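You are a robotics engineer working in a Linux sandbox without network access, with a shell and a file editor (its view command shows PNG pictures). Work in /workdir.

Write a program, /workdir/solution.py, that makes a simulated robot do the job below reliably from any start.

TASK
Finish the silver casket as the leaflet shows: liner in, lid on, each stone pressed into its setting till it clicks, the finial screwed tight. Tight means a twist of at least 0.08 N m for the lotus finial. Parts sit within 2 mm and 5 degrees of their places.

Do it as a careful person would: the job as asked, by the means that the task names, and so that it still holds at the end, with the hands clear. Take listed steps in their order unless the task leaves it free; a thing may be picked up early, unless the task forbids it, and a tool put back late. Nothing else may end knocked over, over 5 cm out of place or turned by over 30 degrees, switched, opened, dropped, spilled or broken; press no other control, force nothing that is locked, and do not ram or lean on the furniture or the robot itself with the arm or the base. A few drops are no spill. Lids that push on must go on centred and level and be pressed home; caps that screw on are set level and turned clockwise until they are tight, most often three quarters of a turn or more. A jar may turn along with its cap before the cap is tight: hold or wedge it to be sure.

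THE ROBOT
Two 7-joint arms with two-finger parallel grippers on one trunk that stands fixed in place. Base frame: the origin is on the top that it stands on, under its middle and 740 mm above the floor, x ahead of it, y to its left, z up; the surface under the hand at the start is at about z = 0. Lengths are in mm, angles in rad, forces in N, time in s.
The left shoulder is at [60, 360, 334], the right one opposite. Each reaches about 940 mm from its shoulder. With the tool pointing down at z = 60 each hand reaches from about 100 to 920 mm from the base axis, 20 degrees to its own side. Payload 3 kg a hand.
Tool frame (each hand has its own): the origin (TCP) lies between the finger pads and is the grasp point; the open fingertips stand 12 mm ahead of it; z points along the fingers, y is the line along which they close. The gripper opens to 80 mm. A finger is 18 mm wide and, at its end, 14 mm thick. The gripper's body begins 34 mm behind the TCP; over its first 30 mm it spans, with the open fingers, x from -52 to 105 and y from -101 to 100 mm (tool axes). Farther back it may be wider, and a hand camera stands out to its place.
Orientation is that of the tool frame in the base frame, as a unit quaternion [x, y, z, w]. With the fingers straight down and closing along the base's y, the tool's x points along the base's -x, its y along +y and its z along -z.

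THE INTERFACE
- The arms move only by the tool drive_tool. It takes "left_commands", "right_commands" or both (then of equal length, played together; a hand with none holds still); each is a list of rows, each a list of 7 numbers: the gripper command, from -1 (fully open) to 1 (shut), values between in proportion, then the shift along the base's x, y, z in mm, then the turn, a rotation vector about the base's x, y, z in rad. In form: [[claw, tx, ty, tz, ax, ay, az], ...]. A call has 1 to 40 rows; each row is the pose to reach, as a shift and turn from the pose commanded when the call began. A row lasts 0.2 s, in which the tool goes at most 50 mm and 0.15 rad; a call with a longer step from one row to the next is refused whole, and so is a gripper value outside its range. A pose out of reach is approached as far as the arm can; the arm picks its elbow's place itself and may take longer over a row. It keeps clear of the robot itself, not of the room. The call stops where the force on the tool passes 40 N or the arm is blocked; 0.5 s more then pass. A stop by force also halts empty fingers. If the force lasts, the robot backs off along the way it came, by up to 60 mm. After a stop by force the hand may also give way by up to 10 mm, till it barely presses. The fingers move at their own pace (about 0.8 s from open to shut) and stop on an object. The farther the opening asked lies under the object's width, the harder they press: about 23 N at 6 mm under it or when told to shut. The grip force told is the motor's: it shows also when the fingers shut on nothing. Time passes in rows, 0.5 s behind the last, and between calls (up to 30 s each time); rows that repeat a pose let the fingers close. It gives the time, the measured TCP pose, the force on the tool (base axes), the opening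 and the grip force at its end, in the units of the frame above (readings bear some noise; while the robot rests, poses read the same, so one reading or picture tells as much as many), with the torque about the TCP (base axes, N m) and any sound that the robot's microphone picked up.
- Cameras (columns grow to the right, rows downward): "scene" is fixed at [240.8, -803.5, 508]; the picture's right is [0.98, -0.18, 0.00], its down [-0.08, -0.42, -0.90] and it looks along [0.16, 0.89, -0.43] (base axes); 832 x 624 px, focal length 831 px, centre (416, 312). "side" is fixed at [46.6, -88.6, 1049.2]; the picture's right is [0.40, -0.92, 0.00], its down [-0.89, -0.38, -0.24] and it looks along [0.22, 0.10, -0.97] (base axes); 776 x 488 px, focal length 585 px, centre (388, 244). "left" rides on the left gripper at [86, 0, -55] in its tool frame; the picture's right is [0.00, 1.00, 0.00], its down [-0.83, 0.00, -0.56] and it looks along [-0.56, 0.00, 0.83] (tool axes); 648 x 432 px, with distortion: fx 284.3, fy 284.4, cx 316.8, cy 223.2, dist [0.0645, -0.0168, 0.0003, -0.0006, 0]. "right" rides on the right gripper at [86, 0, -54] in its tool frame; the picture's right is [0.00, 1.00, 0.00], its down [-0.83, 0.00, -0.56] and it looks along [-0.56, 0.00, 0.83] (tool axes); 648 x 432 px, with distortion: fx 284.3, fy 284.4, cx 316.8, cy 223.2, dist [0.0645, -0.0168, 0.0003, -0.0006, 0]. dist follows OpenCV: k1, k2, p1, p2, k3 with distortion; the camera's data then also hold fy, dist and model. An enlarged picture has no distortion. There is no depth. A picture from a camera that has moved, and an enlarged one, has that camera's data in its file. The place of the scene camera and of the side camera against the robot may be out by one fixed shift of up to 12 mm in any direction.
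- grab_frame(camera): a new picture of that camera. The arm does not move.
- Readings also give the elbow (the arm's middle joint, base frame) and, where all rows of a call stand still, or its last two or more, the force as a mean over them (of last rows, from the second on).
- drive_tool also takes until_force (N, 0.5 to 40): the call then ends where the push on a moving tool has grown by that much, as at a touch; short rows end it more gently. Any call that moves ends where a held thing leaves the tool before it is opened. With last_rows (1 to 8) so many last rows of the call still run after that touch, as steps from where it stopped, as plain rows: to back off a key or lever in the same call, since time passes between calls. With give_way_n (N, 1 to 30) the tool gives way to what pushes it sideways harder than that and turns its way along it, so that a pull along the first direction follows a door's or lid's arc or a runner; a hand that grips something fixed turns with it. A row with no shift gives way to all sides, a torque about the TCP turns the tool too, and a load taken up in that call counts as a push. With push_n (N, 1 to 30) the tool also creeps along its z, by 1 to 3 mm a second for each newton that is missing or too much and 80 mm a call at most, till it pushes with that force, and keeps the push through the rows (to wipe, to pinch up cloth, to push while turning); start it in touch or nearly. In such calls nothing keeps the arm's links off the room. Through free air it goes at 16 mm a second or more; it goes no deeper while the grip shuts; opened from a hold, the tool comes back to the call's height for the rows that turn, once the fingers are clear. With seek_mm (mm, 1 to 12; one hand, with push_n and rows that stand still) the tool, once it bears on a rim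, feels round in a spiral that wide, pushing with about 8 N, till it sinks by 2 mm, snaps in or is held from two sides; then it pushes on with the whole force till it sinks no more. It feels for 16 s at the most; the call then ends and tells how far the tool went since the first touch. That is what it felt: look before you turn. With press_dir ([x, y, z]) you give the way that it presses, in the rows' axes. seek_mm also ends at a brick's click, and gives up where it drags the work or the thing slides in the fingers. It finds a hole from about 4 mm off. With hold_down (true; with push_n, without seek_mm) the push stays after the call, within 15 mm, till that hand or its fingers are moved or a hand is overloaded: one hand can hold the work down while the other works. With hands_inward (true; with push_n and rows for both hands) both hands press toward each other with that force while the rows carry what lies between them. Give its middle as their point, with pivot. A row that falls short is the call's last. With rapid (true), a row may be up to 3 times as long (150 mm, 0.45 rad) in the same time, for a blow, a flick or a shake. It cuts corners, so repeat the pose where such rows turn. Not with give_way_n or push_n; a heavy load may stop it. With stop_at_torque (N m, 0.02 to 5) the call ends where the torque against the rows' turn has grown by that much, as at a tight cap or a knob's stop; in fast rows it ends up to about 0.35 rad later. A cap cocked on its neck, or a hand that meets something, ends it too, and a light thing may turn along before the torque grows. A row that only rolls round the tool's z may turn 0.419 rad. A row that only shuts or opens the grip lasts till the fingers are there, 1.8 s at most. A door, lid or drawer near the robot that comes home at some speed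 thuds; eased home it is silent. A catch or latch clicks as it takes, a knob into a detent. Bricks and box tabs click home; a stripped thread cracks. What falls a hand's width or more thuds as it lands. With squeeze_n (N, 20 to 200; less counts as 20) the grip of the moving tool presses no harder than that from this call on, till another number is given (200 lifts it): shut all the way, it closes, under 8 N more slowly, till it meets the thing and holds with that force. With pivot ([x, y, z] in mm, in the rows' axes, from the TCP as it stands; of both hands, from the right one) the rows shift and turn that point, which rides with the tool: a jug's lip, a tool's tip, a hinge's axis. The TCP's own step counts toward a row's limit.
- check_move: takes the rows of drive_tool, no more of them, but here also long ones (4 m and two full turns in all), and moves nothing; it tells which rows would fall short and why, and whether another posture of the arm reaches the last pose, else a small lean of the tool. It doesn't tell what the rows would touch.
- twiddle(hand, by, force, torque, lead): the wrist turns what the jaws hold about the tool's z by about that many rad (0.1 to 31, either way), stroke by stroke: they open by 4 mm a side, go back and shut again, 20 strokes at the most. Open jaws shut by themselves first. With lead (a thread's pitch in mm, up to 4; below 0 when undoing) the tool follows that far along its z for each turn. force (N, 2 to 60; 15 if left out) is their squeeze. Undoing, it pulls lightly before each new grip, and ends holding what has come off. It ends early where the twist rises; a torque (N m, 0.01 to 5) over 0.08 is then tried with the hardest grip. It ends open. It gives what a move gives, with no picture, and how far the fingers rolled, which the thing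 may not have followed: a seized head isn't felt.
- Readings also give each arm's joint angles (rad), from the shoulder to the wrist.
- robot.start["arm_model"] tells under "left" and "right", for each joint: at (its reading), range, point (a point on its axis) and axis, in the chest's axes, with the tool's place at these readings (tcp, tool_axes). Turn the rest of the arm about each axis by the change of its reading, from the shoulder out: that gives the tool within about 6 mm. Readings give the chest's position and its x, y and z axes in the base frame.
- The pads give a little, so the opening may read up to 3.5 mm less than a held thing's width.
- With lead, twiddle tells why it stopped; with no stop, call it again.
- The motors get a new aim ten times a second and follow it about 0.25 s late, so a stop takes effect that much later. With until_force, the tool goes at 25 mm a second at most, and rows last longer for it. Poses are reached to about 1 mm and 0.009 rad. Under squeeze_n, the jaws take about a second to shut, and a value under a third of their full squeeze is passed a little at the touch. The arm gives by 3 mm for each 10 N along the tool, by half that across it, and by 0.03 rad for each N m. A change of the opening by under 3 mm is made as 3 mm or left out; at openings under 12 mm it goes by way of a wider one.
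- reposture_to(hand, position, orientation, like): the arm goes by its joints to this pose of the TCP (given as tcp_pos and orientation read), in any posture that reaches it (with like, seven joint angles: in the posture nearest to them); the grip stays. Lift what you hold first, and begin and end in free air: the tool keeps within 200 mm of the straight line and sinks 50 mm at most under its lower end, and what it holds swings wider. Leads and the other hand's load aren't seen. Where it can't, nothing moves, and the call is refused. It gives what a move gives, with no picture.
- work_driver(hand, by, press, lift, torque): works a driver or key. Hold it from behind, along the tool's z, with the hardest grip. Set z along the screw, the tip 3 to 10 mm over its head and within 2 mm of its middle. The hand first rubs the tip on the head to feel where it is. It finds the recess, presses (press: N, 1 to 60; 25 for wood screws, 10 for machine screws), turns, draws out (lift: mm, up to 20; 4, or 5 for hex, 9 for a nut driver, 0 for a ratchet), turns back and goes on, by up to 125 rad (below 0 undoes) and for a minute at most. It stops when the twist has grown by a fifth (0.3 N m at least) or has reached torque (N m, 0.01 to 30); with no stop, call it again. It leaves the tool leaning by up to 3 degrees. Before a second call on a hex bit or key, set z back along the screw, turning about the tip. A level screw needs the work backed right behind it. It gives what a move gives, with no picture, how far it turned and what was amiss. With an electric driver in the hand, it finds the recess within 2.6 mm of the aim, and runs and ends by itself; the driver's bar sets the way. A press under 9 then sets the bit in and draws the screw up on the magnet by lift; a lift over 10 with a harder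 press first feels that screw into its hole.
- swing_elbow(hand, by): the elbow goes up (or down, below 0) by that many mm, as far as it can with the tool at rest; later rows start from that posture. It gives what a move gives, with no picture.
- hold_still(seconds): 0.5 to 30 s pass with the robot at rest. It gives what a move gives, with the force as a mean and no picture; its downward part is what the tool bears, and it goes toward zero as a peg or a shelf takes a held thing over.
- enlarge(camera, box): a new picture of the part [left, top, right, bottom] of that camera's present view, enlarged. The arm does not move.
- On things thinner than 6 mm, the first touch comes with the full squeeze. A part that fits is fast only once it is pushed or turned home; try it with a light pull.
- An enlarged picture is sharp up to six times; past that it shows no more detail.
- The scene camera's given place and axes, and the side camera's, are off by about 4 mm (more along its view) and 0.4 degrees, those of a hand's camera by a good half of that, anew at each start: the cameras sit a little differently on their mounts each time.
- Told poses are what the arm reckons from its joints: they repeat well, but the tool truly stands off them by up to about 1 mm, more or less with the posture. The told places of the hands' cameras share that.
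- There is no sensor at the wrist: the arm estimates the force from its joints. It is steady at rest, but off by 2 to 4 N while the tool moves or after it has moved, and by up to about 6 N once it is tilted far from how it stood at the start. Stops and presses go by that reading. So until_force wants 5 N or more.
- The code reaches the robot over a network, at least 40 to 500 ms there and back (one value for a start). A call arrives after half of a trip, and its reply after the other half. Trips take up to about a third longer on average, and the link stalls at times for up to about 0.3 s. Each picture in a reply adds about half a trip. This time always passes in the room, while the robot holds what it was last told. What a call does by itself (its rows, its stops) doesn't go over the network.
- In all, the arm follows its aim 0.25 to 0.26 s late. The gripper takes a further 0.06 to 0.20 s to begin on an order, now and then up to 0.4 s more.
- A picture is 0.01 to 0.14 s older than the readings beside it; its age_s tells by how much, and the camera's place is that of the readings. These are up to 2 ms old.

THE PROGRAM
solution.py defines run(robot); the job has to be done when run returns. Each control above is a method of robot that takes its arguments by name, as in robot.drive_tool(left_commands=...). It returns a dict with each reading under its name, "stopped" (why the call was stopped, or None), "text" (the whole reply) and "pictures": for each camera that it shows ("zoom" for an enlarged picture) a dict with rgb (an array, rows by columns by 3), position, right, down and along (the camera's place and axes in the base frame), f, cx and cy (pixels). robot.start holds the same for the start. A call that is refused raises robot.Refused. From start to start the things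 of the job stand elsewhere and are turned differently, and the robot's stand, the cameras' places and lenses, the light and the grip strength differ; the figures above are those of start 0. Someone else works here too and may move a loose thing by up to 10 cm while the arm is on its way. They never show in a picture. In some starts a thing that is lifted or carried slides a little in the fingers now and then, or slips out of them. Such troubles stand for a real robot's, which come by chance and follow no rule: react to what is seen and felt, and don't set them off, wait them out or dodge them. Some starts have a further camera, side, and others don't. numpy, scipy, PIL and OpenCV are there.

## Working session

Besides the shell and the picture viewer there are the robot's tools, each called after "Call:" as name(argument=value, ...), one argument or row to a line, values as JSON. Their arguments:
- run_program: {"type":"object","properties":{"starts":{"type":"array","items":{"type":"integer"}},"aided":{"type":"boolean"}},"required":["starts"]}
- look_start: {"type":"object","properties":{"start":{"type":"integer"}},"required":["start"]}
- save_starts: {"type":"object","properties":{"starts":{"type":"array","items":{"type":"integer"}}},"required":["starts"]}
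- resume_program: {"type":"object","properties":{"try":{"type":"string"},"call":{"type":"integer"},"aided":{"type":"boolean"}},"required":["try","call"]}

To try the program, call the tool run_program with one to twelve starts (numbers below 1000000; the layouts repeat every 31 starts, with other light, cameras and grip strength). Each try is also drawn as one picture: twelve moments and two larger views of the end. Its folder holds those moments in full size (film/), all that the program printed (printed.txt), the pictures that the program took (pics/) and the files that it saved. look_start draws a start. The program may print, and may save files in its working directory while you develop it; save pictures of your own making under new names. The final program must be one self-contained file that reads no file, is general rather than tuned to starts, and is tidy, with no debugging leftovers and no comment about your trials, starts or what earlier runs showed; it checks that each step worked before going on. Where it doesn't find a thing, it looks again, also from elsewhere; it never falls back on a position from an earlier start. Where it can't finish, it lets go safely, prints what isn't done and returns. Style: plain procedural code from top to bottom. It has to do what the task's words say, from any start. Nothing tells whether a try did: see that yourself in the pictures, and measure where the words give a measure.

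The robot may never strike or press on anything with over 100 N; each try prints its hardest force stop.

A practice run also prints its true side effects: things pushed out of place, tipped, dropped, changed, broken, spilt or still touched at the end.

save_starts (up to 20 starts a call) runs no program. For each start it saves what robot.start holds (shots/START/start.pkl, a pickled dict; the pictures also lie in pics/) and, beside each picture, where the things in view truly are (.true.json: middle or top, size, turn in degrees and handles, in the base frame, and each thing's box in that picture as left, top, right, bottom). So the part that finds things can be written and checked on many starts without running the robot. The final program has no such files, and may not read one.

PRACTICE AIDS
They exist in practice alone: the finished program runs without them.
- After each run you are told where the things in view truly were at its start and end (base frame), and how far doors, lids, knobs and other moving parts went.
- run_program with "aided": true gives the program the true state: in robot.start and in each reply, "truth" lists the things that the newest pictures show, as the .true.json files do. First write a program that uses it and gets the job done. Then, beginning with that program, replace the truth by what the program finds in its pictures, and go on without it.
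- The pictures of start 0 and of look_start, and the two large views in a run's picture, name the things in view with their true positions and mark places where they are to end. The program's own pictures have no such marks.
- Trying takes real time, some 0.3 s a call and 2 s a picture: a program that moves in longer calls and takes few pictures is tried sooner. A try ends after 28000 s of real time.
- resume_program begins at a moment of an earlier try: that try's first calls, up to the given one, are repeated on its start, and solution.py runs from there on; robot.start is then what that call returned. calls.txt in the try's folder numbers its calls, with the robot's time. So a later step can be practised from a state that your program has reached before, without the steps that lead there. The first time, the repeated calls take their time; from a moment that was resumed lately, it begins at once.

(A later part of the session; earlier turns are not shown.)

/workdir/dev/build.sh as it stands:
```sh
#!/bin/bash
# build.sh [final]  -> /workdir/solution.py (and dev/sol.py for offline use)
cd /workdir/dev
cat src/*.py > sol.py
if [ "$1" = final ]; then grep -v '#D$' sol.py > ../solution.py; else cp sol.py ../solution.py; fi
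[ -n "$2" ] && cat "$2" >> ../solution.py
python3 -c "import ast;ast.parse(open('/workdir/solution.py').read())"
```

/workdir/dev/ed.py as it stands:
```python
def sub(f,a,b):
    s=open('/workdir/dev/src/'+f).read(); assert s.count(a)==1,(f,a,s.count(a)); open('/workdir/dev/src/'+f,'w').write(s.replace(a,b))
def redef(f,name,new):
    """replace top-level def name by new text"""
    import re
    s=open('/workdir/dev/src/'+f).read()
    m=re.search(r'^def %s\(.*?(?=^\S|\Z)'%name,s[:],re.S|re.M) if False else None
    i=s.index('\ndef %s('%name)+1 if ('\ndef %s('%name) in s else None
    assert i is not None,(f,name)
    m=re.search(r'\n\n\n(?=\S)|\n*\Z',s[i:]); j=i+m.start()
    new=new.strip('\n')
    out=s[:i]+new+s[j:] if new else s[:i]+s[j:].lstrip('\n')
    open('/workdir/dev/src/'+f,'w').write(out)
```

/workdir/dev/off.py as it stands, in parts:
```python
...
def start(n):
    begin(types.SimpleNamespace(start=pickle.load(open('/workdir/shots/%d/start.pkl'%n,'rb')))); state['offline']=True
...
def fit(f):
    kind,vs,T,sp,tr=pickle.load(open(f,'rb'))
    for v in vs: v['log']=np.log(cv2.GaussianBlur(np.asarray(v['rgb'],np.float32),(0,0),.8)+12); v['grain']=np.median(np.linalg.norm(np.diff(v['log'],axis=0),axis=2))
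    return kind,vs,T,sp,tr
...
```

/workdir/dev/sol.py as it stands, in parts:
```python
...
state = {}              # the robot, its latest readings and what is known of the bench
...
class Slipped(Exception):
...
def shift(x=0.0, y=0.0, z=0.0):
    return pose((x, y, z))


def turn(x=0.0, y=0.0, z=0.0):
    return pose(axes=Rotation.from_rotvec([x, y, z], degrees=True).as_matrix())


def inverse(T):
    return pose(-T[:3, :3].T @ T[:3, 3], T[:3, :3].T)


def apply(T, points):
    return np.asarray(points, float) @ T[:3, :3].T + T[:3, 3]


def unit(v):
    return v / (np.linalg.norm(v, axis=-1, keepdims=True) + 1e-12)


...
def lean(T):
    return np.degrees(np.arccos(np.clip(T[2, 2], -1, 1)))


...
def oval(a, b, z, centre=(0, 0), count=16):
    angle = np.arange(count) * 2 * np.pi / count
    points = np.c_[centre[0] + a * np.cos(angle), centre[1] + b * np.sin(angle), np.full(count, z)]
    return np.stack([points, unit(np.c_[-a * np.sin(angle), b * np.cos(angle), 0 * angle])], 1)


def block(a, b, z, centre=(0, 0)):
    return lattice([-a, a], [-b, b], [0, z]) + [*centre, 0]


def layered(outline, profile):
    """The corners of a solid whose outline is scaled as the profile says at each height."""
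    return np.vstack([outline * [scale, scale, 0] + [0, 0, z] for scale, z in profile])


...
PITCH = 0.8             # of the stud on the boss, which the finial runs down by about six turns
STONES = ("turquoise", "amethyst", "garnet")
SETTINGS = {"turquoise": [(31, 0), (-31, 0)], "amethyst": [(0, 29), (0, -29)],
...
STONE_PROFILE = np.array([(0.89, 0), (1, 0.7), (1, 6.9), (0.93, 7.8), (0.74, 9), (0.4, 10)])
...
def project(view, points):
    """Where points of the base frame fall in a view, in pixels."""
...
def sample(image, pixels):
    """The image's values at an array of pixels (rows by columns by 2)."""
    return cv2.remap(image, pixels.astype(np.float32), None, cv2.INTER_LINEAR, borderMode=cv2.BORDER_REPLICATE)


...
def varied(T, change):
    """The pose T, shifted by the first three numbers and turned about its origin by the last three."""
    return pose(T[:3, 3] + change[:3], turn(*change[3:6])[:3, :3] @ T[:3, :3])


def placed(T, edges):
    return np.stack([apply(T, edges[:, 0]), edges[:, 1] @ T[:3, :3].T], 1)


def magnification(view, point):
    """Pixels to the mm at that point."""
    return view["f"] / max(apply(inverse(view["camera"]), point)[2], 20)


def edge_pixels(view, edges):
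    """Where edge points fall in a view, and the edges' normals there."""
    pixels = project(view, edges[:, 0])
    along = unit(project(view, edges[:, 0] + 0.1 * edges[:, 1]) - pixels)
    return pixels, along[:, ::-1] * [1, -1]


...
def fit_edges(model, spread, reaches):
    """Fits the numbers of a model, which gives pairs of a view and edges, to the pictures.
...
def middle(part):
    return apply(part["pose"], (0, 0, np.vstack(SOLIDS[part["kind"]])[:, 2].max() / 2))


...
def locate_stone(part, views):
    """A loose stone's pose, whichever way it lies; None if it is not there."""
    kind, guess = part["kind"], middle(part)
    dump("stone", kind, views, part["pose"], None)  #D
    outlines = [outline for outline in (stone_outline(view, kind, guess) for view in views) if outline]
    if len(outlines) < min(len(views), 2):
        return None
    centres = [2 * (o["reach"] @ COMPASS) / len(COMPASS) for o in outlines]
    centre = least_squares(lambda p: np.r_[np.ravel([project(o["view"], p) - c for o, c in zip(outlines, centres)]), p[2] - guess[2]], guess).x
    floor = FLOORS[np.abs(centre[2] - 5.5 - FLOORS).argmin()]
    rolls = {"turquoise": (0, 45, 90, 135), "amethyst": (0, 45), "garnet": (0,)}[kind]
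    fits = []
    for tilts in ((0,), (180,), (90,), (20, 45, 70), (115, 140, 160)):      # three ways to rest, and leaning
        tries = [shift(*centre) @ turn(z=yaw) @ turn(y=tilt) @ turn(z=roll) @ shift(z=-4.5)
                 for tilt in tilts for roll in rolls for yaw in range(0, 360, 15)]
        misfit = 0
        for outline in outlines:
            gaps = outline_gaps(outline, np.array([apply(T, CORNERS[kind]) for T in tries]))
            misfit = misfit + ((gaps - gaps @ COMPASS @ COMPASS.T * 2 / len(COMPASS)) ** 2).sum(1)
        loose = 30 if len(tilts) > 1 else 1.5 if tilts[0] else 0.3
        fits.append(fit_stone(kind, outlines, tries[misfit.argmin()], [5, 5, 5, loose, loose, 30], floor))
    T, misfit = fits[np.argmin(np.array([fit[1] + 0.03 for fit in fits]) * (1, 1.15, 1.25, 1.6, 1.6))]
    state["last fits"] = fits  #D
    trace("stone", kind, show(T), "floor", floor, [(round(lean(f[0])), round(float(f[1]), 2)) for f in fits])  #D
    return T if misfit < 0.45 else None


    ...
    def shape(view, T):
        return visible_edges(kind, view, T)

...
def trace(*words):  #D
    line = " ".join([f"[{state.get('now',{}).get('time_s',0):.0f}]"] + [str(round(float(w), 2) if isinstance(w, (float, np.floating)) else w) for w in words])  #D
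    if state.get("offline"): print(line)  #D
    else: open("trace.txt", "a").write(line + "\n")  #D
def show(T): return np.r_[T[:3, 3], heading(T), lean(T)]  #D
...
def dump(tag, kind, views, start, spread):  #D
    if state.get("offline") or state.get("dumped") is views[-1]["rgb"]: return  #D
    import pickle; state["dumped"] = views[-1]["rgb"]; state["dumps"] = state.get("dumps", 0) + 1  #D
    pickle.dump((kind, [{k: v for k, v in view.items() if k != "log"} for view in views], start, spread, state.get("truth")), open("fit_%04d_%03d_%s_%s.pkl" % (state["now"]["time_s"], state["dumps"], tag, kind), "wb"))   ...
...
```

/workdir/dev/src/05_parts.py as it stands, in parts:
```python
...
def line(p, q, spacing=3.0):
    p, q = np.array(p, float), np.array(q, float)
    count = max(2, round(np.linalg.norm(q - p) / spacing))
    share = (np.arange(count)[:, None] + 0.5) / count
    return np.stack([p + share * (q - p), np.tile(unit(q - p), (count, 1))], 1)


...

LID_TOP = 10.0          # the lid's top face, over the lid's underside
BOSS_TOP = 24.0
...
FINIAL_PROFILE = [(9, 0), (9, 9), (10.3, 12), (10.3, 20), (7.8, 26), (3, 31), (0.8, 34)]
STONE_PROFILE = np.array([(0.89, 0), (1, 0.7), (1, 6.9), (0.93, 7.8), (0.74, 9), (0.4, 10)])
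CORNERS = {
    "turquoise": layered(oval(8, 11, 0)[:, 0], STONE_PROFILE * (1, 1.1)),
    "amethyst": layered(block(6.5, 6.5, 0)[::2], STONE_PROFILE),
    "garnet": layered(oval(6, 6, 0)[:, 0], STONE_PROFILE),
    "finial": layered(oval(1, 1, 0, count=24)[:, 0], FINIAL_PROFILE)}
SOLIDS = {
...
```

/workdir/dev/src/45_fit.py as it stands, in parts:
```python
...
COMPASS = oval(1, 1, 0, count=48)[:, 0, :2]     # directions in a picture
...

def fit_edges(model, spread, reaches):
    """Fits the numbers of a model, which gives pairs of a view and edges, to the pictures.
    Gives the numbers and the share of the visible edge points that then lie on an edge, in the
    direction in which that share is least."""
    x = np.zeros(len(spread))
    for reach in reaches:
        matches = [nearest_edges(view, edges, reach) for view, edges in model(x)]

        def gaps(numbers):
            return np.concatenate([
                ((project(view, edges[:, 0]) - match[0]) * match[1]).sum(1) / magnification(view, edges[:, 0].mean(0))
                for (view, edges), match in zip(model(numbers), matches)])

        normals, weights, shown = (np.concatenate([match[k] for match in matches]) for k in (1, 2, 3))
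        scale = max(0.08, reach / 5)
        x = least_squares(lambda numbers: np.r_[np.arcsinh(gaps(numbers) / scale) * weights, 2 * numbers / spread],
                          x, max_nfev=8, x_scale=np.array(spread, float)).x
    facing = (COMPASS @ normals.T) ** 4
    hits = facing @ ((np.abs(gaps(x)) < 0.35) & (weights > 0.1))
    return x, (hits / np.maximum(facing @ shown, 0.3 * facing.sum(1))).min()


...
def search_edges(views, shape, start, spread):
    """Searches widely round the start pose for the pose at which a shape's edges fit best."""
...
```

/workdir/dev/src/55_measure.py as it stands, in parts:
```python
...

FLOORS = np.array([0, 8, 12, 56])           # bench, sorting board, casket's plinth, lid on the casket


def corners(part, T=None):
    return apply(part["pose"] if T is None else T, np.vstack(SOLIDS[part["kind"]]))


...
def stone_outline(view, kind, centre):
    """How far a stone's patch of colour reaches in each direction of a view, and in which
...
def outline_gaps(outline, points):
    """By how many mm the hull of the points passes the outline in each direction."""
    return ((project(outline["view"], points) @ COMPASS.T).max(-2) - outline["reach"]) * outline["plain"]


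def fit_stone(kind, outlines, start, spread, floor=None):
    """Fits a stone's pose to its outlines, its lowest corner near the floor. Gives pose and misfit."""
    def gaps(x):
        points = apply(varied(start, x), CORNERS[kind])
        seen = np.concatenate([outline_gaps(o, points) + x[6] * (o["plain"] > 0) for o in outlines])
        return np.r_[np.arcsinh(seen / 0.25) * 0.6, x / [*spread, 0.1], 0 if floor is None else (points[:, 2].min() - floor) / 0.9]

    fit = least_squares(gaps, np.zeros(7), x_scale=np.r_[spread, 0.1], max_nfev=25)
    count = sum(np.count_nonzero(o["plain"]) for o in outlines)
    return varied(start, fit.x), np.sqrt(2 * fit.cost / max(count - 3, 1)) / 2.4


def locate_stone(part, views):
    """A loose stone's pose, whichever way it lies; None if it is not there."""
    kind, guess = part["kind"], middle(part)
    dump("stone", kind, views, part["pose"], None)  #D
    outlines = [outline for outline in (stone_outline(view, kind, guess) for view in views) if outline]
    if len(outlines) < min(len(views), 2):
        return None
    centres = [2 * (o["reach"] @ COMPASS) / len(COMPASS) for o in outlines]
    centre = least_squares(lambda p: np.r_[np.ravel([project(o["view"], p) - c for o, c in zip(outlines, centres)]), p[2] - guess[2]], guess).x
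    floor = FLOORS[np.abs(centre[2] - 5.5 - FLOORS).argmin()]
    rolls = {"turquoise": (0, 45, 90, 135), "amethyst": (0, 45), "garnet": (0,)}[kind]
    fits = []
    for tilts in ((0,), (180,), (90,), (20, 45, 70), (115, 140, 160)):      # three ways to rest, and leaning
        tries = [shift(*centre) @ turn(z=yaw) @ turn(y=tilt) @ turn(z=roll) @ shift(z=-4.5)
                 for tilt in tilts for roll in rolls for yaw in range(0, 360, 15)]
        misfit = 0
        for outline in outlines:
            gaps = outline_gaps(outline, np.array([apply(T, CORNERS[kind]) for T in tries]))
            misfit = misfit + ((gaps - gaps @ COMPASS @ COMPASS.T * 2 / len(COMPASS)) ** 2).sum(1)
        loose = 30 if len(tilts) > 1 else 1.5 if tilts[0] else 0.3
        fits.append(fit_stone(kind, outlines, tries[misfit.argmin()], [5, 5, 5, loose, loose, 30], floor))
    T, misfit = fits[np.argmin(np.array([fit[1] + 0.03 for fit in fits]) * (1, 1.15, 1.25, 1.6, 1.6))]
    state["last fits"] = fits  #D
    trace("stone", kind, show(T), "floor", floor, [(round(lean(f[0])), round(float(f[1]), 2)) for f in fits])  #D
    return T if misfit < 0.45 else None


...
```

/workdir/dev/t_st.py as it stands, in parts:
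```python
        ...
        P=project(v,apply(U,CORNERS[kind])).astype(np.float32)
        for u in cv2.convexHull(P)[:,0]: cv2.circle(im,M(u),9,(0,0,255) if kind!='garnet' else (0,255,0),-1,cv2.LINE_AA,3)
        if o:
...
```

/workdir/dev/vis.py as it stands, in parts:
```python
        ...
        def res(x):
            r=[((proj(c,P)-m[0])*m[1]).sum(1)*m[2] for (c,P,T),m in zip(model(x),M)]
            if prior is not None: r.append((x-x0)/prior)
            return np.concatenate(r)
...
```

View /workdir/v/a.png

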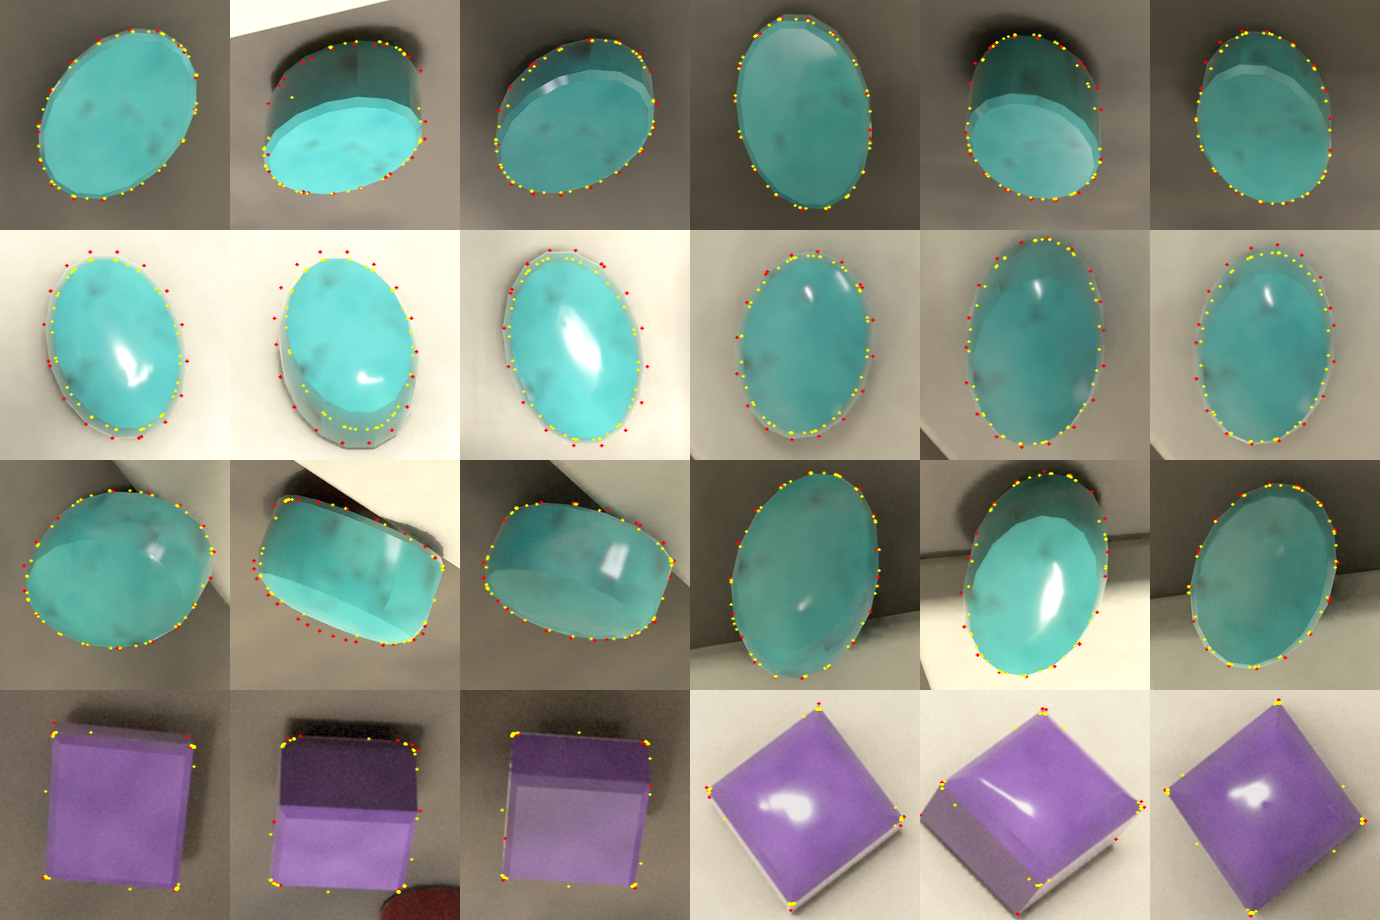

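```bash
cd /workdir/dev; cat > st.py <<'E'
from off import *
import sol; sol.dump=lambda *a: None; sol.trace=lambda *a: None
def rings_of(kind,a,b,prof):
    base=block(a,b,0)[[0,4,6,2]] if kind=='amethyst' else oval(a,b,0,count=20)[:,0]
    return layered(base,prof).reshape(len(prof),-1,3)
def visible(rings,eye):
    nxt=np.roll(rings,-1,1)
    facing=(np.cross(nxt[:-1]-rings[:-1],rings[1:]-rings[:-1])*(eye-rings[:-1])).sum(2)>0
    n=rings.shape[1]; F=np.vstack([np.full(n,eye[2]<0),facing,np.full(n,eye[2]>rings[-1,0,2])])
    lev=np.arange(len(rings))[:,None]
    ring=(F[:-1]!=F[1:])|(F[:-1]&F[1:]&(lev<3))
    up=facing!=np.roll(facing,1,1)
    return ring,up,(F[:-1]&F[1:])
def edges_of(rings,vis,counts=None):
    ring,up,inner=vis; nxt=np.roll(rings,-1,1)
    P=np.vstack([rings[ring],rings[:-1][up]]); Q=np.vstack([nxt[ring],rings[1:][up]])
    tag=np.r_[np.where(inner[ring],np.nonzero(ring)[0],-1),-np.ones(up.sum(),int)]
    if counts is None: counts=np.maximum(1,np.rint(np.linalg.norm(Q-P,axis=1)/.9)).astype(int)
    i=np.repeat(np.arange(len(P)),counts); s=np.concatenate([(np.arange(c)+.5)/c for c in counts])[:,None]
    return np.stack([P[i]+s*(Q-P)[i],unit(Q-P)[i]],1),counts,tag[i]
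def load(pat,kind):
    out=[]
    for f in sorted(glob.glob('/workdir/runs/%s/fit_*_stone_%s.pkl'%(pat,kind))):
        k,vs,T,sp,tr=fit(f); p=dict(kind=k,pose=T)
        t=min((t for t in tr or [] if k in t['name']),key=lambda t:np.linalg.norm(t['centre']-middle(p)),default=None)
        if t is None or np.linalg.norm(t['centre']-middle(p))>15: continue
        yield f,vs,p,t
E
cat > _a.py <<'E'
from st import *
start(13)
D={'turquoise':(8,11,1.1),'amethyst':(6.5,6.5,1),'garnet':(6,6,1)}
for kind in STONES:
    a,b,h=D[kind]; res={0:[],1:[]}; tiles=[]
    for f,vs,p,t in load('029*',kind):
        if t['tilt']==31 or t['centre'][2]>11: continue
        locate_stone(p,vs); U=min((F[0] for F in state['last fits'][:3]),key=lambda U:abs(lean(U)-t['tilt']))
        if len(res[t['tilt']>45])>9: continue
        def R(s):
            prof=STONE_PROFILE*(1,h); prof=prof+[[s[2]/b,0],[0,s[3]],[0,s[4]],[0,s[5]],[0,s[6]],[0,s[7]]]
            return rings_of(kind,a+s[0],b+s[1] if kind=='turquoise' else a+s[0],prof)
        s=np.zeros(8); off=np.zeros(6)
        for it in range(2):
            vis=[visible(R(s),apply(inverse(U),v['camera'][:3,3])) for v in vs]; cn=[edges_of(R(s),w)[1] for w in vis]
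            def model(x): 
                r=R(s+x[12:]); return [(v,placed(shift(*v['camera'][:3,:2]@(off+x[6:12])[2*i:2*i+2])@varied(U,x),edges_of(r,w,c)[0])) for i,(v,w,c) in enumerate(zip(vs,vis,cn))]
            x,q=fit_edges(model,[1,1,1,1,1,3]+[.3]*6+[.3]*8,[.6,.4,.3]); U=varied(U,x); s=s+x[12:]; off=off+x[6:12]
        res[t['tilt']>45].append(np.r_[s,q,np.abs(off).max(),apply(U,R(s).reshape(-1,3))[:,2].min()])
    for k in res:
        if res[k]: print(kind,k,len(res[k]),'\n med',np.median(res[k],0),'\n std',np.std(res[k],0))
E
timeout 560 python3 _a.py 2>&1 | tail -24
```

```text
turquoise 0 6 
 med [ 0.07  0.03 -0.01  0.17 -0.58  0.26  0.17  0.    0.89  0.18 -0.65] 
 std [0.05 0.05 0.18 0.16 0.2  0.13 0.09 0.   0.07 0.08 0.36]
turquoise 1 10 
 med [-0.04  0.01  0.36  0.12  0.06  0.31  0.11  0.    0.99  0.29 -0.03] 
 std [0.07 0.04 0.03 0.06 0.16 0.15 0.18 0.   0.01 0.1  0.31]
amethyst 0 10 
 med [ 0.05  0.    0.   -0.05  0.09  0.02  0.03  0.    1.    0.21 -0.25] 
 std [0.04 0.   0.03 0.12 0.06 0.1  0.07 0.   0.01 0.1  0.68]
amethyst 1 7 
 med [ 0.05 -0.    0.01  0.21  0.34  0.1   0.13  0.    0.95  0.22  0.31] 
 std [0.03 0.   0.04 0.08 0.19 0.06 0.06 0.   0.03 0.06 0.44]
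garnet 0 10 
 med [-0.04 -0.    0.   -0.07  0.1   0.05  0.    0.    1.    0.15 -0.22] 
 std [0.02 0.   0.03 0.17 0.09 0.13 0.02 0.   0.   0.04 0.41]
garnet 1 10 
 med [-0.03  0.    0.06 -0.45  0.13 -0.21 -0.18 -0.23  0.97  0.16 -0.54] 
 std [0.04 0.   0.12 0.32 0.06 0.12 0.16 0.16 0.01 0.07 0.41]
```

```bash
cd /workdir/dev; python3 - <<'E'
from ed import *
sub('05_parts.py','''STONE_PROFILE = np.array([(0.89, 0), (1, 0.7), (1, 6.9), (0.93, 7.8), (0.74, 9), (0.4, 10)])
CORNERS = {
    "turquoise": layered(oval(8, 11, 0)[:, 0], STONE_PROFILE * (1, 1.1)),
    "amethyst": layered(block(6.5, 6.5, 0)[::2], STONE_PROFILE),
    "garnet": layered(oval(6, 6, 0)[:, 0], STONE_PROFILE),
''','''CORNERS = {
    "turquoise": cabochon(oval(1, 1, 0, count=20)[:, 0], 8, 11, 11),
    "amethyst": cabochon(block(1, 1, 0)[[0, 4, 6, 2]], 6.5, 6.5, 10),
    "garnet": cabochon(oval(1, 1, 0, count=20)[:, 0], 6, 6, 10),
''')
sub('05_parts.py','''LID_TOP = 10.0 ''','''def cabochon(outline, a, b, height):
    """The six rings of a stone's corners: chamfered base, upright wall and dome."""
    dome = [(scale, 7 + share * (height - 7)) for scale, share in ((1, 0), (0.93, 0.33), (0.74, 0.7), (0.4, 1))]
    return np.vstack([outline * [a - 0.7, b - 0.7, 0], layered(outline * [a, b, 0], [(1, 0.8)] + dome)])


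LID_TOP = 10.0 ''')
sub('55_measure.py','''def locate_stone(part, views):''','''def stone_edges(kind, view, T):
    """The outline that a stone shows to a view, and the creases of its wall and base."""
    eye = apply(inverse(T), view["camera"][:3, 3])
    rings = CORNERS[kind].reshape(6, -1, 3)
    onward = np.roll(rings, -1, 1)
    facing = (np.cross(onward[:-1] - rings[:-1], rings[1:] - rings[:-1]) * (eye - rings[:-1])).sum(2) > 0
    ends = np.ones(rings.shape[1], bool)
    under, over = np.vstack([ends & (eye[2] < 0), facing]), np.vstack([facing, ends & (eye[2] > rings[-1, 0, 2])])
    level = (under != over) | under & over & (np.arange(6) < 3)[:, None]
    upright = facing != np.roll(facing, 1, 1)
    pairs = zip(np.vstack([rings[level], rings[:-1][upright]]), np.vstack([onward[level], rings[1:][upright]]))
    return np.vstack([line(p, q, 1.0) for p, q in pairs])


def refine_stone(kind, views, T, spread):
    """Fits a stone's pose to its edges, each view being free to stand off a little. Gives the pose
    and each view's edges."""
    slack = np.zeros((len(views), 2))
    for reaches in ((1.0, 0.6), (0.5, 0.3)):
        edges = [stone_edges(kind, view, T) for view in views]

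        def model(x):
            return [(view, placed(shift(*view["camera"][:3, :2] @ off) @ varied(T, x), own))
                    for view, own, off in zip(views, edges, slack + x[6:].reshape(-1, 2))]

        x, _ = fit_edges(model, np.r_[spread, [0.3] * slack.size], reaches)
        seen, T, slack = model(x), varied(T, x), slack + x[6:].reshape(-1, 2)
    return T, seen


def locate_stone(part, views):''')
E
./build.sh dev; cat > _a.py <<'E'
from st import *
import sys
start(13); out=[]
L=[(k,)+d for k in STONES for pat in ('029*','028_start13','026_start7') for d in load(pat,k) if pat=='029*' or d[3]['tilt']>5]
for kind,f,vs,p,t in L[int(sys.argv[1])::2]:
    state['last fits']=[]; locate_stone(p,vs); R=[]
    for i,(U,m) in enumerate(state['last fits']):
        l=(.3,2,3,10,10)[i]
        T,seen=refine_stone(kind,vs,U,[1,1,1,l,l,4]); R.append((T,m,[e for v,e in seen]))
    out.append((f,kind,t,R))
pickle.dump(out,open('/tmp/ref%s.pkl'%sys.argv[1],'wb'))
E
time (timeout 570 python3 _a.py 0 & timeout 570 python3 _a.py 1; wait)
```

```text
real	0m53.998s
user	1m42.704s
sys	0m3.204s
```

```bash
cd /workdir/dev; cat > _b.py <<'E'
from st import *
import sys
start(13)
D=sum([pickle.load(open('/tmp/ref%d.pkl'%k,'rb')) for k in (0,1)],[])
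def crisp(view,edges,w=.3,near=.12,ln=.6):
    px,n=edge_pixels(view,edges); s=magnification(view,edges[:,0].mean(0)); n=n*s
    st=np.arange(-8,9)*w/4
    prof=sum(sample(view['log'],px[:,None]+st[:,None]*n[:,None]+k*n[:,None,::-1]*[1,-1]) for k in np.linspace(-ln,ln,7))/7
    d=prof[:,4:]-prof[:,:-4]   # 13 values, step over w
    c=np.linalg.norm(d[:,4:-4]-(d[:,:-8]+d[:,8:])/2,axis=2) # 5 values +-w/2
    return c.max(1),sample(view['free'],px[:,None])[:,0]>0
out=[]
for f,kind,t,R in sorted(D,key=lambda d:d[0]):
    vs=fit(f)[1]; row=[]
    for T,m,es in R:
        c=[crisp(v,e) for v,e in zip(vs,es)]
        row.append(dict(lean=lean(T),m=m,low=apply(T,CORNERS[kind])[:,2].min(),c=[a[b] for a,b in c],g=[v['grain'] for v in vs],T=T))
    out.append((f,kind,t,row))
pickle.dump(out,open('/tmp/ev.pkl','wb'))
E
python3 _b.py; cat > _c.py <<'E'
from st import *
import collections
D=pickle.load(open('/tmp/ev.pkl','rb'))
def sc(h,t0,k,thr): return sum((np.tanh(c/(t0+k*g))-thr).sum() for c,g in zip(h['c'],h['g']))/len(h['c'])
for t0,k in ((.01,0),(.02,0),(.04,0),(.005,.5),(.01,1)):
  for thr in (.5,.6,.7,.8):
    M=collections.defaultdict(list)
    for f,kind,t,row in D:
        if t['tilt'] in (31,) or 60<t['tilt']<120: continue
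        d=sc(row[1],t0,k,thr)-sc(row[0],t0,k,thr); M[kind[0],t['tilt']>90].append(d)
    print(t0,k,thr,' '.join('%s%d %.0f..%.0f..%.0f'%(a,b,min(v),np.median(v),max(v)) for (a,b),v in sorted(M.items())))
M=collections.defaultdict(list)
for f,kind,t,row in D:
    fl=8*(t['centre'][2]>11); M[kind[0],int(t['tilt'])//45].append([row[0]['low']-fl,row[1]['low']-fl])
for k,v in sorted(M.items()): print(k,len(v),np.percentile(v,[0,50,100],axis=0).T.ravel())
E
python3 _c.py
```

```text
0.01 0 0.5 a0 19..24..26 a1 16..27..27 g0 18..21..25 t0 20..25..33 t1 23..28..34
0.01 0 0.6 a0 15..19..21 a1 13..22..22 g0 14..17..20 t0 16..20..26 t1 18..22..27
0.01 0 0.7 a0 11..14..16 a1 10..16..16 g0 10..12..15 t0 12..15..19 t1 14..17..20
0.01 0 0.8 a0 7..9..10 a1 7..11..11 g0 7..8..10 t0 8..10..13 t1 9..11..14
0.02 0 0.5 a0 17..22..25 a1 16..27..27 g0 17..20..25 t0 19..23..32 t1 23..28..34
0.02 0 0.6 a0 13..18..20 a1 13..22..22 g0 13..16..20 t0 15..18..25 t1 18..22..27
0.02 0 0.7 a0 9..13..15 a1 10..16..16 g0 10..12..15 t0 10..13..19 t1 14..16..20
0.02 0 0.8 a0 5..8..10 a1 7..11..11 g0 6..8..10 t0 5..9..13 t1 9..11..14
0.04 0 0.5 a0 11..19..22 a1 16..27..27 g0 14..19..23 t0 15..19..31 t1 23..27..34
0.04 0 0.6 a0 7..14..17 a1 13..21..22 g0 11..14..18 t0 11..15..25 t1 18..22..27
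0.04 0 0.7 a0 3..9..13 a1 10..16..16 g0 7..10..14 t0 6..10..18 t1 13..16..20
0.04 0 0.8 a0 -1..5..8 a1 6..10..11 g0 3..6..9 t0 1..5..12 t1 9..11..14
0.005 0.5 0.5 a0 20..23..26 a1 16..27..27 g0 18..21..25 t0 19..25..34 t1 23..28..34
0.005 0.5 0.6 a0 16..19..21 a1 13..22..22 g0 14..17..20 t0 15..20..27 t1 18..22..27
0.005 0.5 0.7 a0 12..14..16 a1 10..16..16 g0 11..13..15 t0 11..15..20 t1 14..17..20
0.005 0.5 0.8 a0 8..9..10 a1 7..11..11 g0 7..8..10 t0 7..10..13 t1 9..11..14
0.01 1 0.5 a0 18..22..26 a1 16..27..27 g0 17..20..25 t0 17..24..32 t1 23..28..34
0.01 1 0.6 a0 14..18..20 a1 13..22..22 g0 13..16..20 t0 13..19..26 t1 18..22..27
0.01 1 0.7 a0 10..13..15 a1 10..16..16 g0 10..12..15 t0 9..14..19 t1 14..17..20
0.01 1 0.8 a0 6..8..10 a1 6..11..11 g0 6..8..10 t0 5..9..12 t1 9..11..14
('a', 0) 15 [-1.6   0.48  1.32 -3.79 -1.18 -0.66]
('a', 4) 30 [-4.31  2.47  3.28  0.14  0.49  1.56]
('g', 0) 37 [-1.61 -0.59 51.09 -3.54 -2.07 49.41]
('g', 2) 16 [-0.59  0.89  2.14 -2.37 -1.36  0.3 ]
('t', 0) 28 [-1.55  2.02  7.02 -4.99 -0.63  4.02]
('t', 3) 14 [ 2.28  2.8   3.5  -0.66 -0.1   0.45]
```

```bash
cd /workdir/dev; python3 - <<'E'
s=open('_b.py').read()
i=s.index('    st=np'); j=s.index('out=[]')
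s=s[:i]+'''    st=np.arange(-11,12)*.05
    prof=sum(sample(view['log'],px[:,None]+st[:,None]*n[:,None]+k*n[:,None,::-1]*[1,-1]) for k in np.linspace(-ln,ln,7))/7
    d=np.linalg.norm(prof[:,4:]-prof[:,:-4],axis=2) # 19 values +-.45
    return np.maximum(d[:,6:13].max(1)-np.maximum(d[:,:7].min(1),d[:,12:].min(1)),0),sample(view['free'],px[:,None])[:,0]>0
'''+s[j:]
open('_b.py','w').write(s)
E
python3 _b.py; sed -i 's/for t0,k in (.*):/for t0,k in ((.005,0),(.01,0),(.02,0),(.04,0),(.005,.5)):/; s/for thr in (.*):/for thr in (.5,.65,.8):/' _c.py; python3 _c.py | head -15
```

```text
0.005 0 0.5 a0 4..10..19 a1 17..27..28 g0 7..13..21 t0 0..10..16 t1 13..31..35
0.005 0 0.65 a0 -4..4..11 a1 11..19..22 g0 0..7..14 t0 -7..2..8 t1 4..22..27
0.005 0 0.8 a0 -11..-2..4 a1 5..11..16 g0 -6..1..7 t0 -14..-6..1 t1 -4..12..20
0.01 0 0.5 a0 1..8..17 a1 17..27..28 g0 5..12..21 t0 -3..8..15 t1 12..31..36
0.01 0 0.65 a0 -7..1..9 a1 11..19..22 g0 -2..6..14 t0 -11..0..8 t1 4..22..28
0.01 0 0.8 a0 -14..-5..1 a1 5..11..17 g0 -8..-1..7 t0 -18..-7..1 t1 -5..12..21
0.02 0 0.5 a0 -4..5..12 a1 16..27..28 g0 1..9..21 t0 -8..5..14 t1 11..31..37
0.02 0 0.65 a0 -11..-2..4 a1 10..19..22 g0 -5..3..14 t0 -16..-3..7 t1 2..22..30
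0.02 0 0.8 a0 -19..-9..-4 a1 4..11..17 g0 -12..-3..8 t0 -23..-9..-0 t1 -6..13..23
0.04 0 0.5 a0 -8..-1..5 a1 15..26..28 g0 -4..5..20 t0 -14..2..12 t1 8..30..38
0.04 0 0.65 a0 -16..-8..-3 a1 9..17..22 g0 -10..-1..13 t0 -21..-6..5 t1 -0..22..31
0.04 0 0.8 a0 -24..-15..-9 a1 2..10..17 g0 -17..-7..7 t0 -28..-12..-2 t1 -8..12..25
0.005 0.5 0.5 a0 2..9..18 a1 17..27..28 g0 5..12..20 t0 -4..8..16 t1 12..31..36
0.005 0.5 0.65 a0 -5..2..10 a1 11..19..22 g0 -1..6..14 t0 -11..0..8 t1 4..22..28
0.005 0.5 0.8 a0 -13..-5..2 a1 4..11..17 g0 -8..-1..7 t0 -18..-7..1 t1 -4..13..21
```

```bash
cd /workdir/dev; python3 - <<'E'
from ed import *
sub('45_fit.py','''def fit_edges(model''','''def crispness(view, edges):
    """For each edge point in sight, how surely (0 to 1) the picture has a crisp edge right there."""
    pixels, normals = edge_pixels(view, edges)
    normals = normals[:, None] * magnification(view, edges[:, 0].mean(0))
    across = pixels[:, None] + np.linspace(-0.55, 0.55, 23)[:, None] * normals
    profile = np.mean([sample(view["log"], across + k * normals[..., ::-1] * [1, -1]) for k in np.linspace(-0.6, 0.6, 7)], 0)
    slope = np.linalg.norm(profile[:, 4:] - profile[:, :-4], axis=2)
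    crest = slope[:, 6:13].max(1) - np.maximum(slope[:, :7].min(1), slope[:, 12:].min(1))
    return np.tanh(np.maximum(crest, 0) / 0.04)[sample(view["free"], pixels[:, None])[:, 0] > 0]


def fit_edges(model''')
redef('55_measure.py','fit_stone','''
def fit_outlines(kind, outlines, start, spread):
    """Fits a stone's pose to its patches of colour, which may lack the walls that mirror the bench."""
    def gaps(x):
        seen = np.concatenate([outline_gaps(o, apply(varied(start, x), CORNERS[kind])) for o in outlines])
        return np.r_[np.arcsinh(seen / 0.25) * np.where(seen > 0, 0.3, 0.6), x / spread]

    return varied(start, least_squares(gaps, np.zeros(6), x_scale=np.array(spread, float), max_nfev=25).x)
''')
redef('55_measure.py','refine_stone','''
def fit_stone(kind, views, T, spread):
    """Fits a stone's pose to its edges, each view being free to stand off a little. Gives the pose
    and how surely each of its edge points is in the pictures."""
    T = search_edges(views, lambda view, start: stone_edges(kind, view, start), T, spread)
    for reaches in ((0.8, 0.5), (0.6, 0.4, 0.3)):
        edges = [stone_edges(kind, view, T) for view in views]

        def model(x):
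            return [(view, placed(shift(*view["camera"][:3, :2] @ slack) @ varied(T, x), own))
                    for view, own, slack in zip(views, edges, x[6:].reshape(-1, 2))]

        x, _ = fit_edges(model, spread + [0.3, 0.3] * len(views), reaches)
        T, seen = varied(T, x), model(x)
    return T, np.concatenate([crispness(*pair) for pair in seen])
''')
redef('55_measure.py','locate_stone','''
def locate_stone(part, views):
    """A loose stone's pose, whichever way it lies; None if it is not there."""
    kind, guess = part["kind"], middle(part)
    dump("stone", kind, views, part["pose"], None)  #D
    outlines = [outline for outline in (stone_outline(view, kind, guess) for view in views) if outline]
    if len(outlines) < min(len(views), 2):
        return None
    centres = [2 * (o["reach"] @ COMPASS) / len(COMPASS) for o in outlines]
    centre = least_squares(lambda p: np.r_[np.ravel([project(o["view"], p) - c for o, c in zip(outlines, centres)]),
                                           p[2] - guess[2]], guess).x
    rolls = {"turquoise": (0, 45, 90, 135), "amethyst": (0, 45), "garnet": (0,)}[kind]
    fits = []
    for tilts, loose, rarity in RESTS:
        tries = [shift(*centre) @ turn(z=yaw) @ turn(y=tilt) @ turn(z=roll) @ shift(z=-4.5)
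                 for tilt in tilts for roll in rolls for yaw in range(0, 360, 15)]
        misfit = 0
        for outline in outlines:
            gaps = outline_gaps(outline, np.array([apply(T, CORNERS[kind]) for T in tries]))
            misfit = misfit + ((gaps - gaps @ COMPASS @ COMPASS.T * 2 / len(COMPASS)) ** 2).sum(1)
        rough = fit_outlines(kind, outlines, tries[misfit.argmin()], [4, 4, 4, 3 * loose, 3 * loose, 30])
        T, sureness = fit_stone(kind, views, rough, [0.7, 0.7, 0.9, loose, loose, 4])
        afloat = min(np.abs(corners(part, T)[:, 2].min() - FLOORS).min(), 4)
        fits.append(((sureness - 0.65).sum() / len(views) - 1.4 * afloat ** 2 - rarity, sureness.mean(), T))
    _, quality, T = max(fits, key=lambda fit: fit[0])
    state["last fits"] = fits  #D
    trace("stone", kind, show(T), [(round(lean(f[2])), round(f[0]), round(float(f[1]), 2)) for f in fits])  #D
    return T if quality > 0.45 else None
''')
sub('55_measure.py','''casket's plinth, lid on the casket
''','''casket's plinth, lid on the casket
# The ways that a stone may lie (upright, upside down, on its side, leaning on something):
# the tilts to try, how far the tilt may vary, and how rare that is.
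RESTS = (((0,), 0.1, 0), ((180,), 1.5, 4), ((90,), 2, 3), ((20, 45, 70), 7, 8), ((115, 140, 160), 7, 10))
''')
E
./build.sh dev; cat > t_all.py <<'E'
from st import *
import sys
start(13); out=[]; pats=sys.argv[2:] or ['0[234]*']
for kind in STONES:
  for pat in pats:
    for i,(f,vs,p,t) in enumerate(load(pat,kind)):
        if i%2!=int(sys.argv[1]): continue
        state['last fits']=[]; R=locate_stone(p,vs)
        out.append((f[14:-4],kind,len(vs),t,R,state['last fits']))
pickle.dump(out,open('/tmp/all%s.pkl'%sys.argv[1],'wb'))
E
cat > t_all2.py <<'E'
from off import *
import collections
D=sum([pickle.load(open('/tmp/all%d.pkl'%k,'rb')) for k in (0,1)],[]); print(len(D),collections.Counter((d[1][0],d[3]['tilt']) for d in D))
M=collections.defaultdict(list)
for f,kind,n,t,R,fits in sorted(D,key=lambda d:d[0]):
    good=[x for x in fits if abs(lean(x[2])-t['tilt'])<9]; bad=[x for x in fits if abs(lean(x[2])-t['tilt'])>=9]
    mg=max([x[0] for x in good],default=-99)-max([x[0] for x in bad],default=-99)
    if R is not None:
        e=middle(dict(kind=kind,pose=R))-t['centre']; M[kind,t['centre'][2]>11].append(np.r_[mg,max(fits,key=lambda x:x[0])[1],np.hypot(*e[:2]),corners(dict(kind=kind,pose=R))[:,2].min()-8*(t['centre'][2]>11)])
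    if R is None or mg<4: print(f[:22],kind[:4],n,'z%d'%t['centre'][2],'t%d'%t['tilt'],'->',None if R is None else round(lean(R)),' '.join('%d:%.0f/%.2f'%(lean(c),a,b) for a,b,c in fits))
for k,v in sorted(M.items()): print(k,len(v),np.percentile(v,[0,50,100],axis=0).T.ravel())
E
time (timeout 570 python3 t_all.py 0 '029*' & timeout 570 python3 t_all.py 1 '029*'; wait); python3 t_all2.py | cut -c1-150 | tail -32
```

```text
111 Counter({('g', 0): 33, ('a', 0): 15, ('t', 176): 14, ('t', 0): 14, ('t', 31): 14, ('g', 94): 14, ('a', 180): 7})
029_start28/fit_0123_0 turq 3 z10 t31 -> 153 1:-22/0.61 153:9/0.73 63:-6/0.65 33:5/0.79 143:5/0.75
029_start28/fit_0153_0 turq 3 z10 t31 -> 0 0:1/0.78 171:-14/0.62 54:-18/0.54 15:-6/0.74 178:-27/0.58
029_start59/fit_0156_0 turq 3 z10 t31 -> 1 0:1/0.68 168:-31/0.62 111:-40/0.43 18:-22/0.69 154:-5/0.70
029_start59/fit_0202_0 turq 2 z10 t31 -> 0 0:19/0.91 175:-22/0.64 56:-20/0.52 25:-7/0.68 155:-24/0.57
029_start59/fit_0322_0 garn 3 z5 t0 -> 0 0:27/0.95 177:23/0.88 78:5/0.84 72:-1/0.85 98:-7/0.71
('amethyst', False) 18 [ 7.93 15.98 31.18  0.86  0.97  1.    0.22  1.09  1.8  -0.32  0.56  1.48]
('amethyst', True) 4 [15.19 20.22 34.35  0.93  0.96  0.98  0.3   1.36  2.26 -1.74 -0.39 -0.24]
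('garnet', False) 44 [ 3.31 12.9  38.97  0.9   0.98  0.99  0.22  1.39  2.59 -3.2  -0.75  0.29]
('garnet', True) 3 [11.34 20.67 22.59  0.94  0.95  0.97  0.67  1.33  1.5  -0.91 -0.72 -0.64]
('turquoise', False) 34 [-100.45   17.59   35.13    0.68    0.85    0.99    0.12    1.14    3.07   -0.9     0.06    6.9 ]
('turquoise', True) 8 [ 8.11 16.25 25.87  0.68  0.75  0.82  0.61  1.18  2.12 -3.12 -0.97  0.5 ]
real	1m48.474s
user	3m28.774s
sys	0m0.407s
```

```bash
cd /workdir/dev; cat > _a.py <<'E'
from st import *
start(13)
D=sum([pickle.load(open('/tmp/all%d.pkl'%k,'rb')) for k in (0,1)],[])
rows=[]
for f,kind,n,t,R,fits in sorted(D,key=lambda d:d[0]):
    if R is None or t['tilt']==31: continue
    vs=pickle.load(open('/workdir/runs/'+f+'.pkl','rb'))[1]; c=middle(dict(kind=kind,pose=R)); d=unit(np.array([v['camera'][:3,3]-c for v in vs]))
    ang=np.degrees(np.arccos((d@d.T).min())); low=corners(dict(kind=kind,pose=R))[:,2].min()-8*(t['centre'][2]>11)
    rows.append((ang,low))
    if abs(low)>1.4: print(f[:22],kind,vs[0]['hand'],'ang %.0f low %.1f'%(ang,low),(c-t['centre']),np.degrees(np.arccos(d[:,2])))
rows=np.array(rows)
for a,b in ((0,20),(20,30),(30,40),(40,70)):
    m=(rows[:,0]>=a)&(rows[:,0]<b); print(a,b,m.sum(),rows[m,1].mean(),rows[m,1].std())
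E
python3 _a.py 2>&1 | grep -v Warn | tail -20; sed -i 's/    U=min((F\[0\].*/    U=R if len(sys.argv)%2 else min((F[2] for F in state["last fits"]),key=lambda U:abs(lean(U)-t["tilt"]))/; s/for u in cv2.convexHull(P)\[:,0\]:/for u in project(v,apply(U,stone_edges(kind,v,U)[::2,0])):/; s/        if o:/        if 0:/' t_st.py; python3 t_st.py 029_start28/fit_0123 029_start28/fit_0153 029_start59/fit_0156 029_start59/fit_0202 029_start0/fit_0335 029_start7/fit_0123 >/dev/null
```

```text
029_start0/fit_0335_01 turquoise left ang 31 low -3.1 [ 0.36 -2.09 -3.54] [ 5.38 25.22  5.74]
029_start25/fit_0153_0 garnet right ang 28 low -1.5 [-0.55 -0.81 -1.46] [ 6.57 28.08 18.15]
029_start25/fit_0195_0 garnet right ang 23 low -1.5 [-1.77 -1.57 -1.48] [ 6.34 29.15 19.08]
029_start29/fit_0234_0 garnet left ang 42 low -1.5 [-0.55 -0.67 -1.36] [ 1.58 43.31 25.71]
029_start31/fit_0274_0 turquoise left ang 31 low -2.0 [-1.19  0.06 -2.48] [ 8.76 30.02  0.52]
029_start44/fit_0151_0 amethyst left ang 38 low 1.5 [0.22 0.5  1.49] [ 3.45 32.44  7.58]
029_start44/fit_0195_0 amethyst left ang 10 low 1.5 [-0.16  0.19  1.51] [7.62 2.07]
029_start7/fit_0123_00 turquoise right ang 23 low -1.5 [ 1.39  0.11 -1.87] [ 5.38 28.32 18.31]
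029_start7/fit_0229_01 garnet left ang 39 low -3.0 [-0.37 -0.6  -2.87] [ 5.12 34.52  6.8 ]
029_start7/fit_0260_01 garnet left ang 32 low -2.5 [-0.67 -0.04 -2.39] [10.73 43.09 24.96]
029_start7/fit_0273_01 garnet left ang 27 low -3.2 [-1.08 -0.45 -3.08] [ 8.4  26.92  1.82]
029_start7/fit_0303_01 amethyst left ang 38 low -1.7 [-1.35 -0.22 -1.66] [ 8.45 37.28  0.97]
0 20 5 0.3058116721141666 0.9521282458101951
20 30 25 -0.46168133114450355 0.8958215480801572
30 40 37 -0.606229480033758 0.956678827352095
40 70 30 -0.28716695397096875 0.6757988271810814
```

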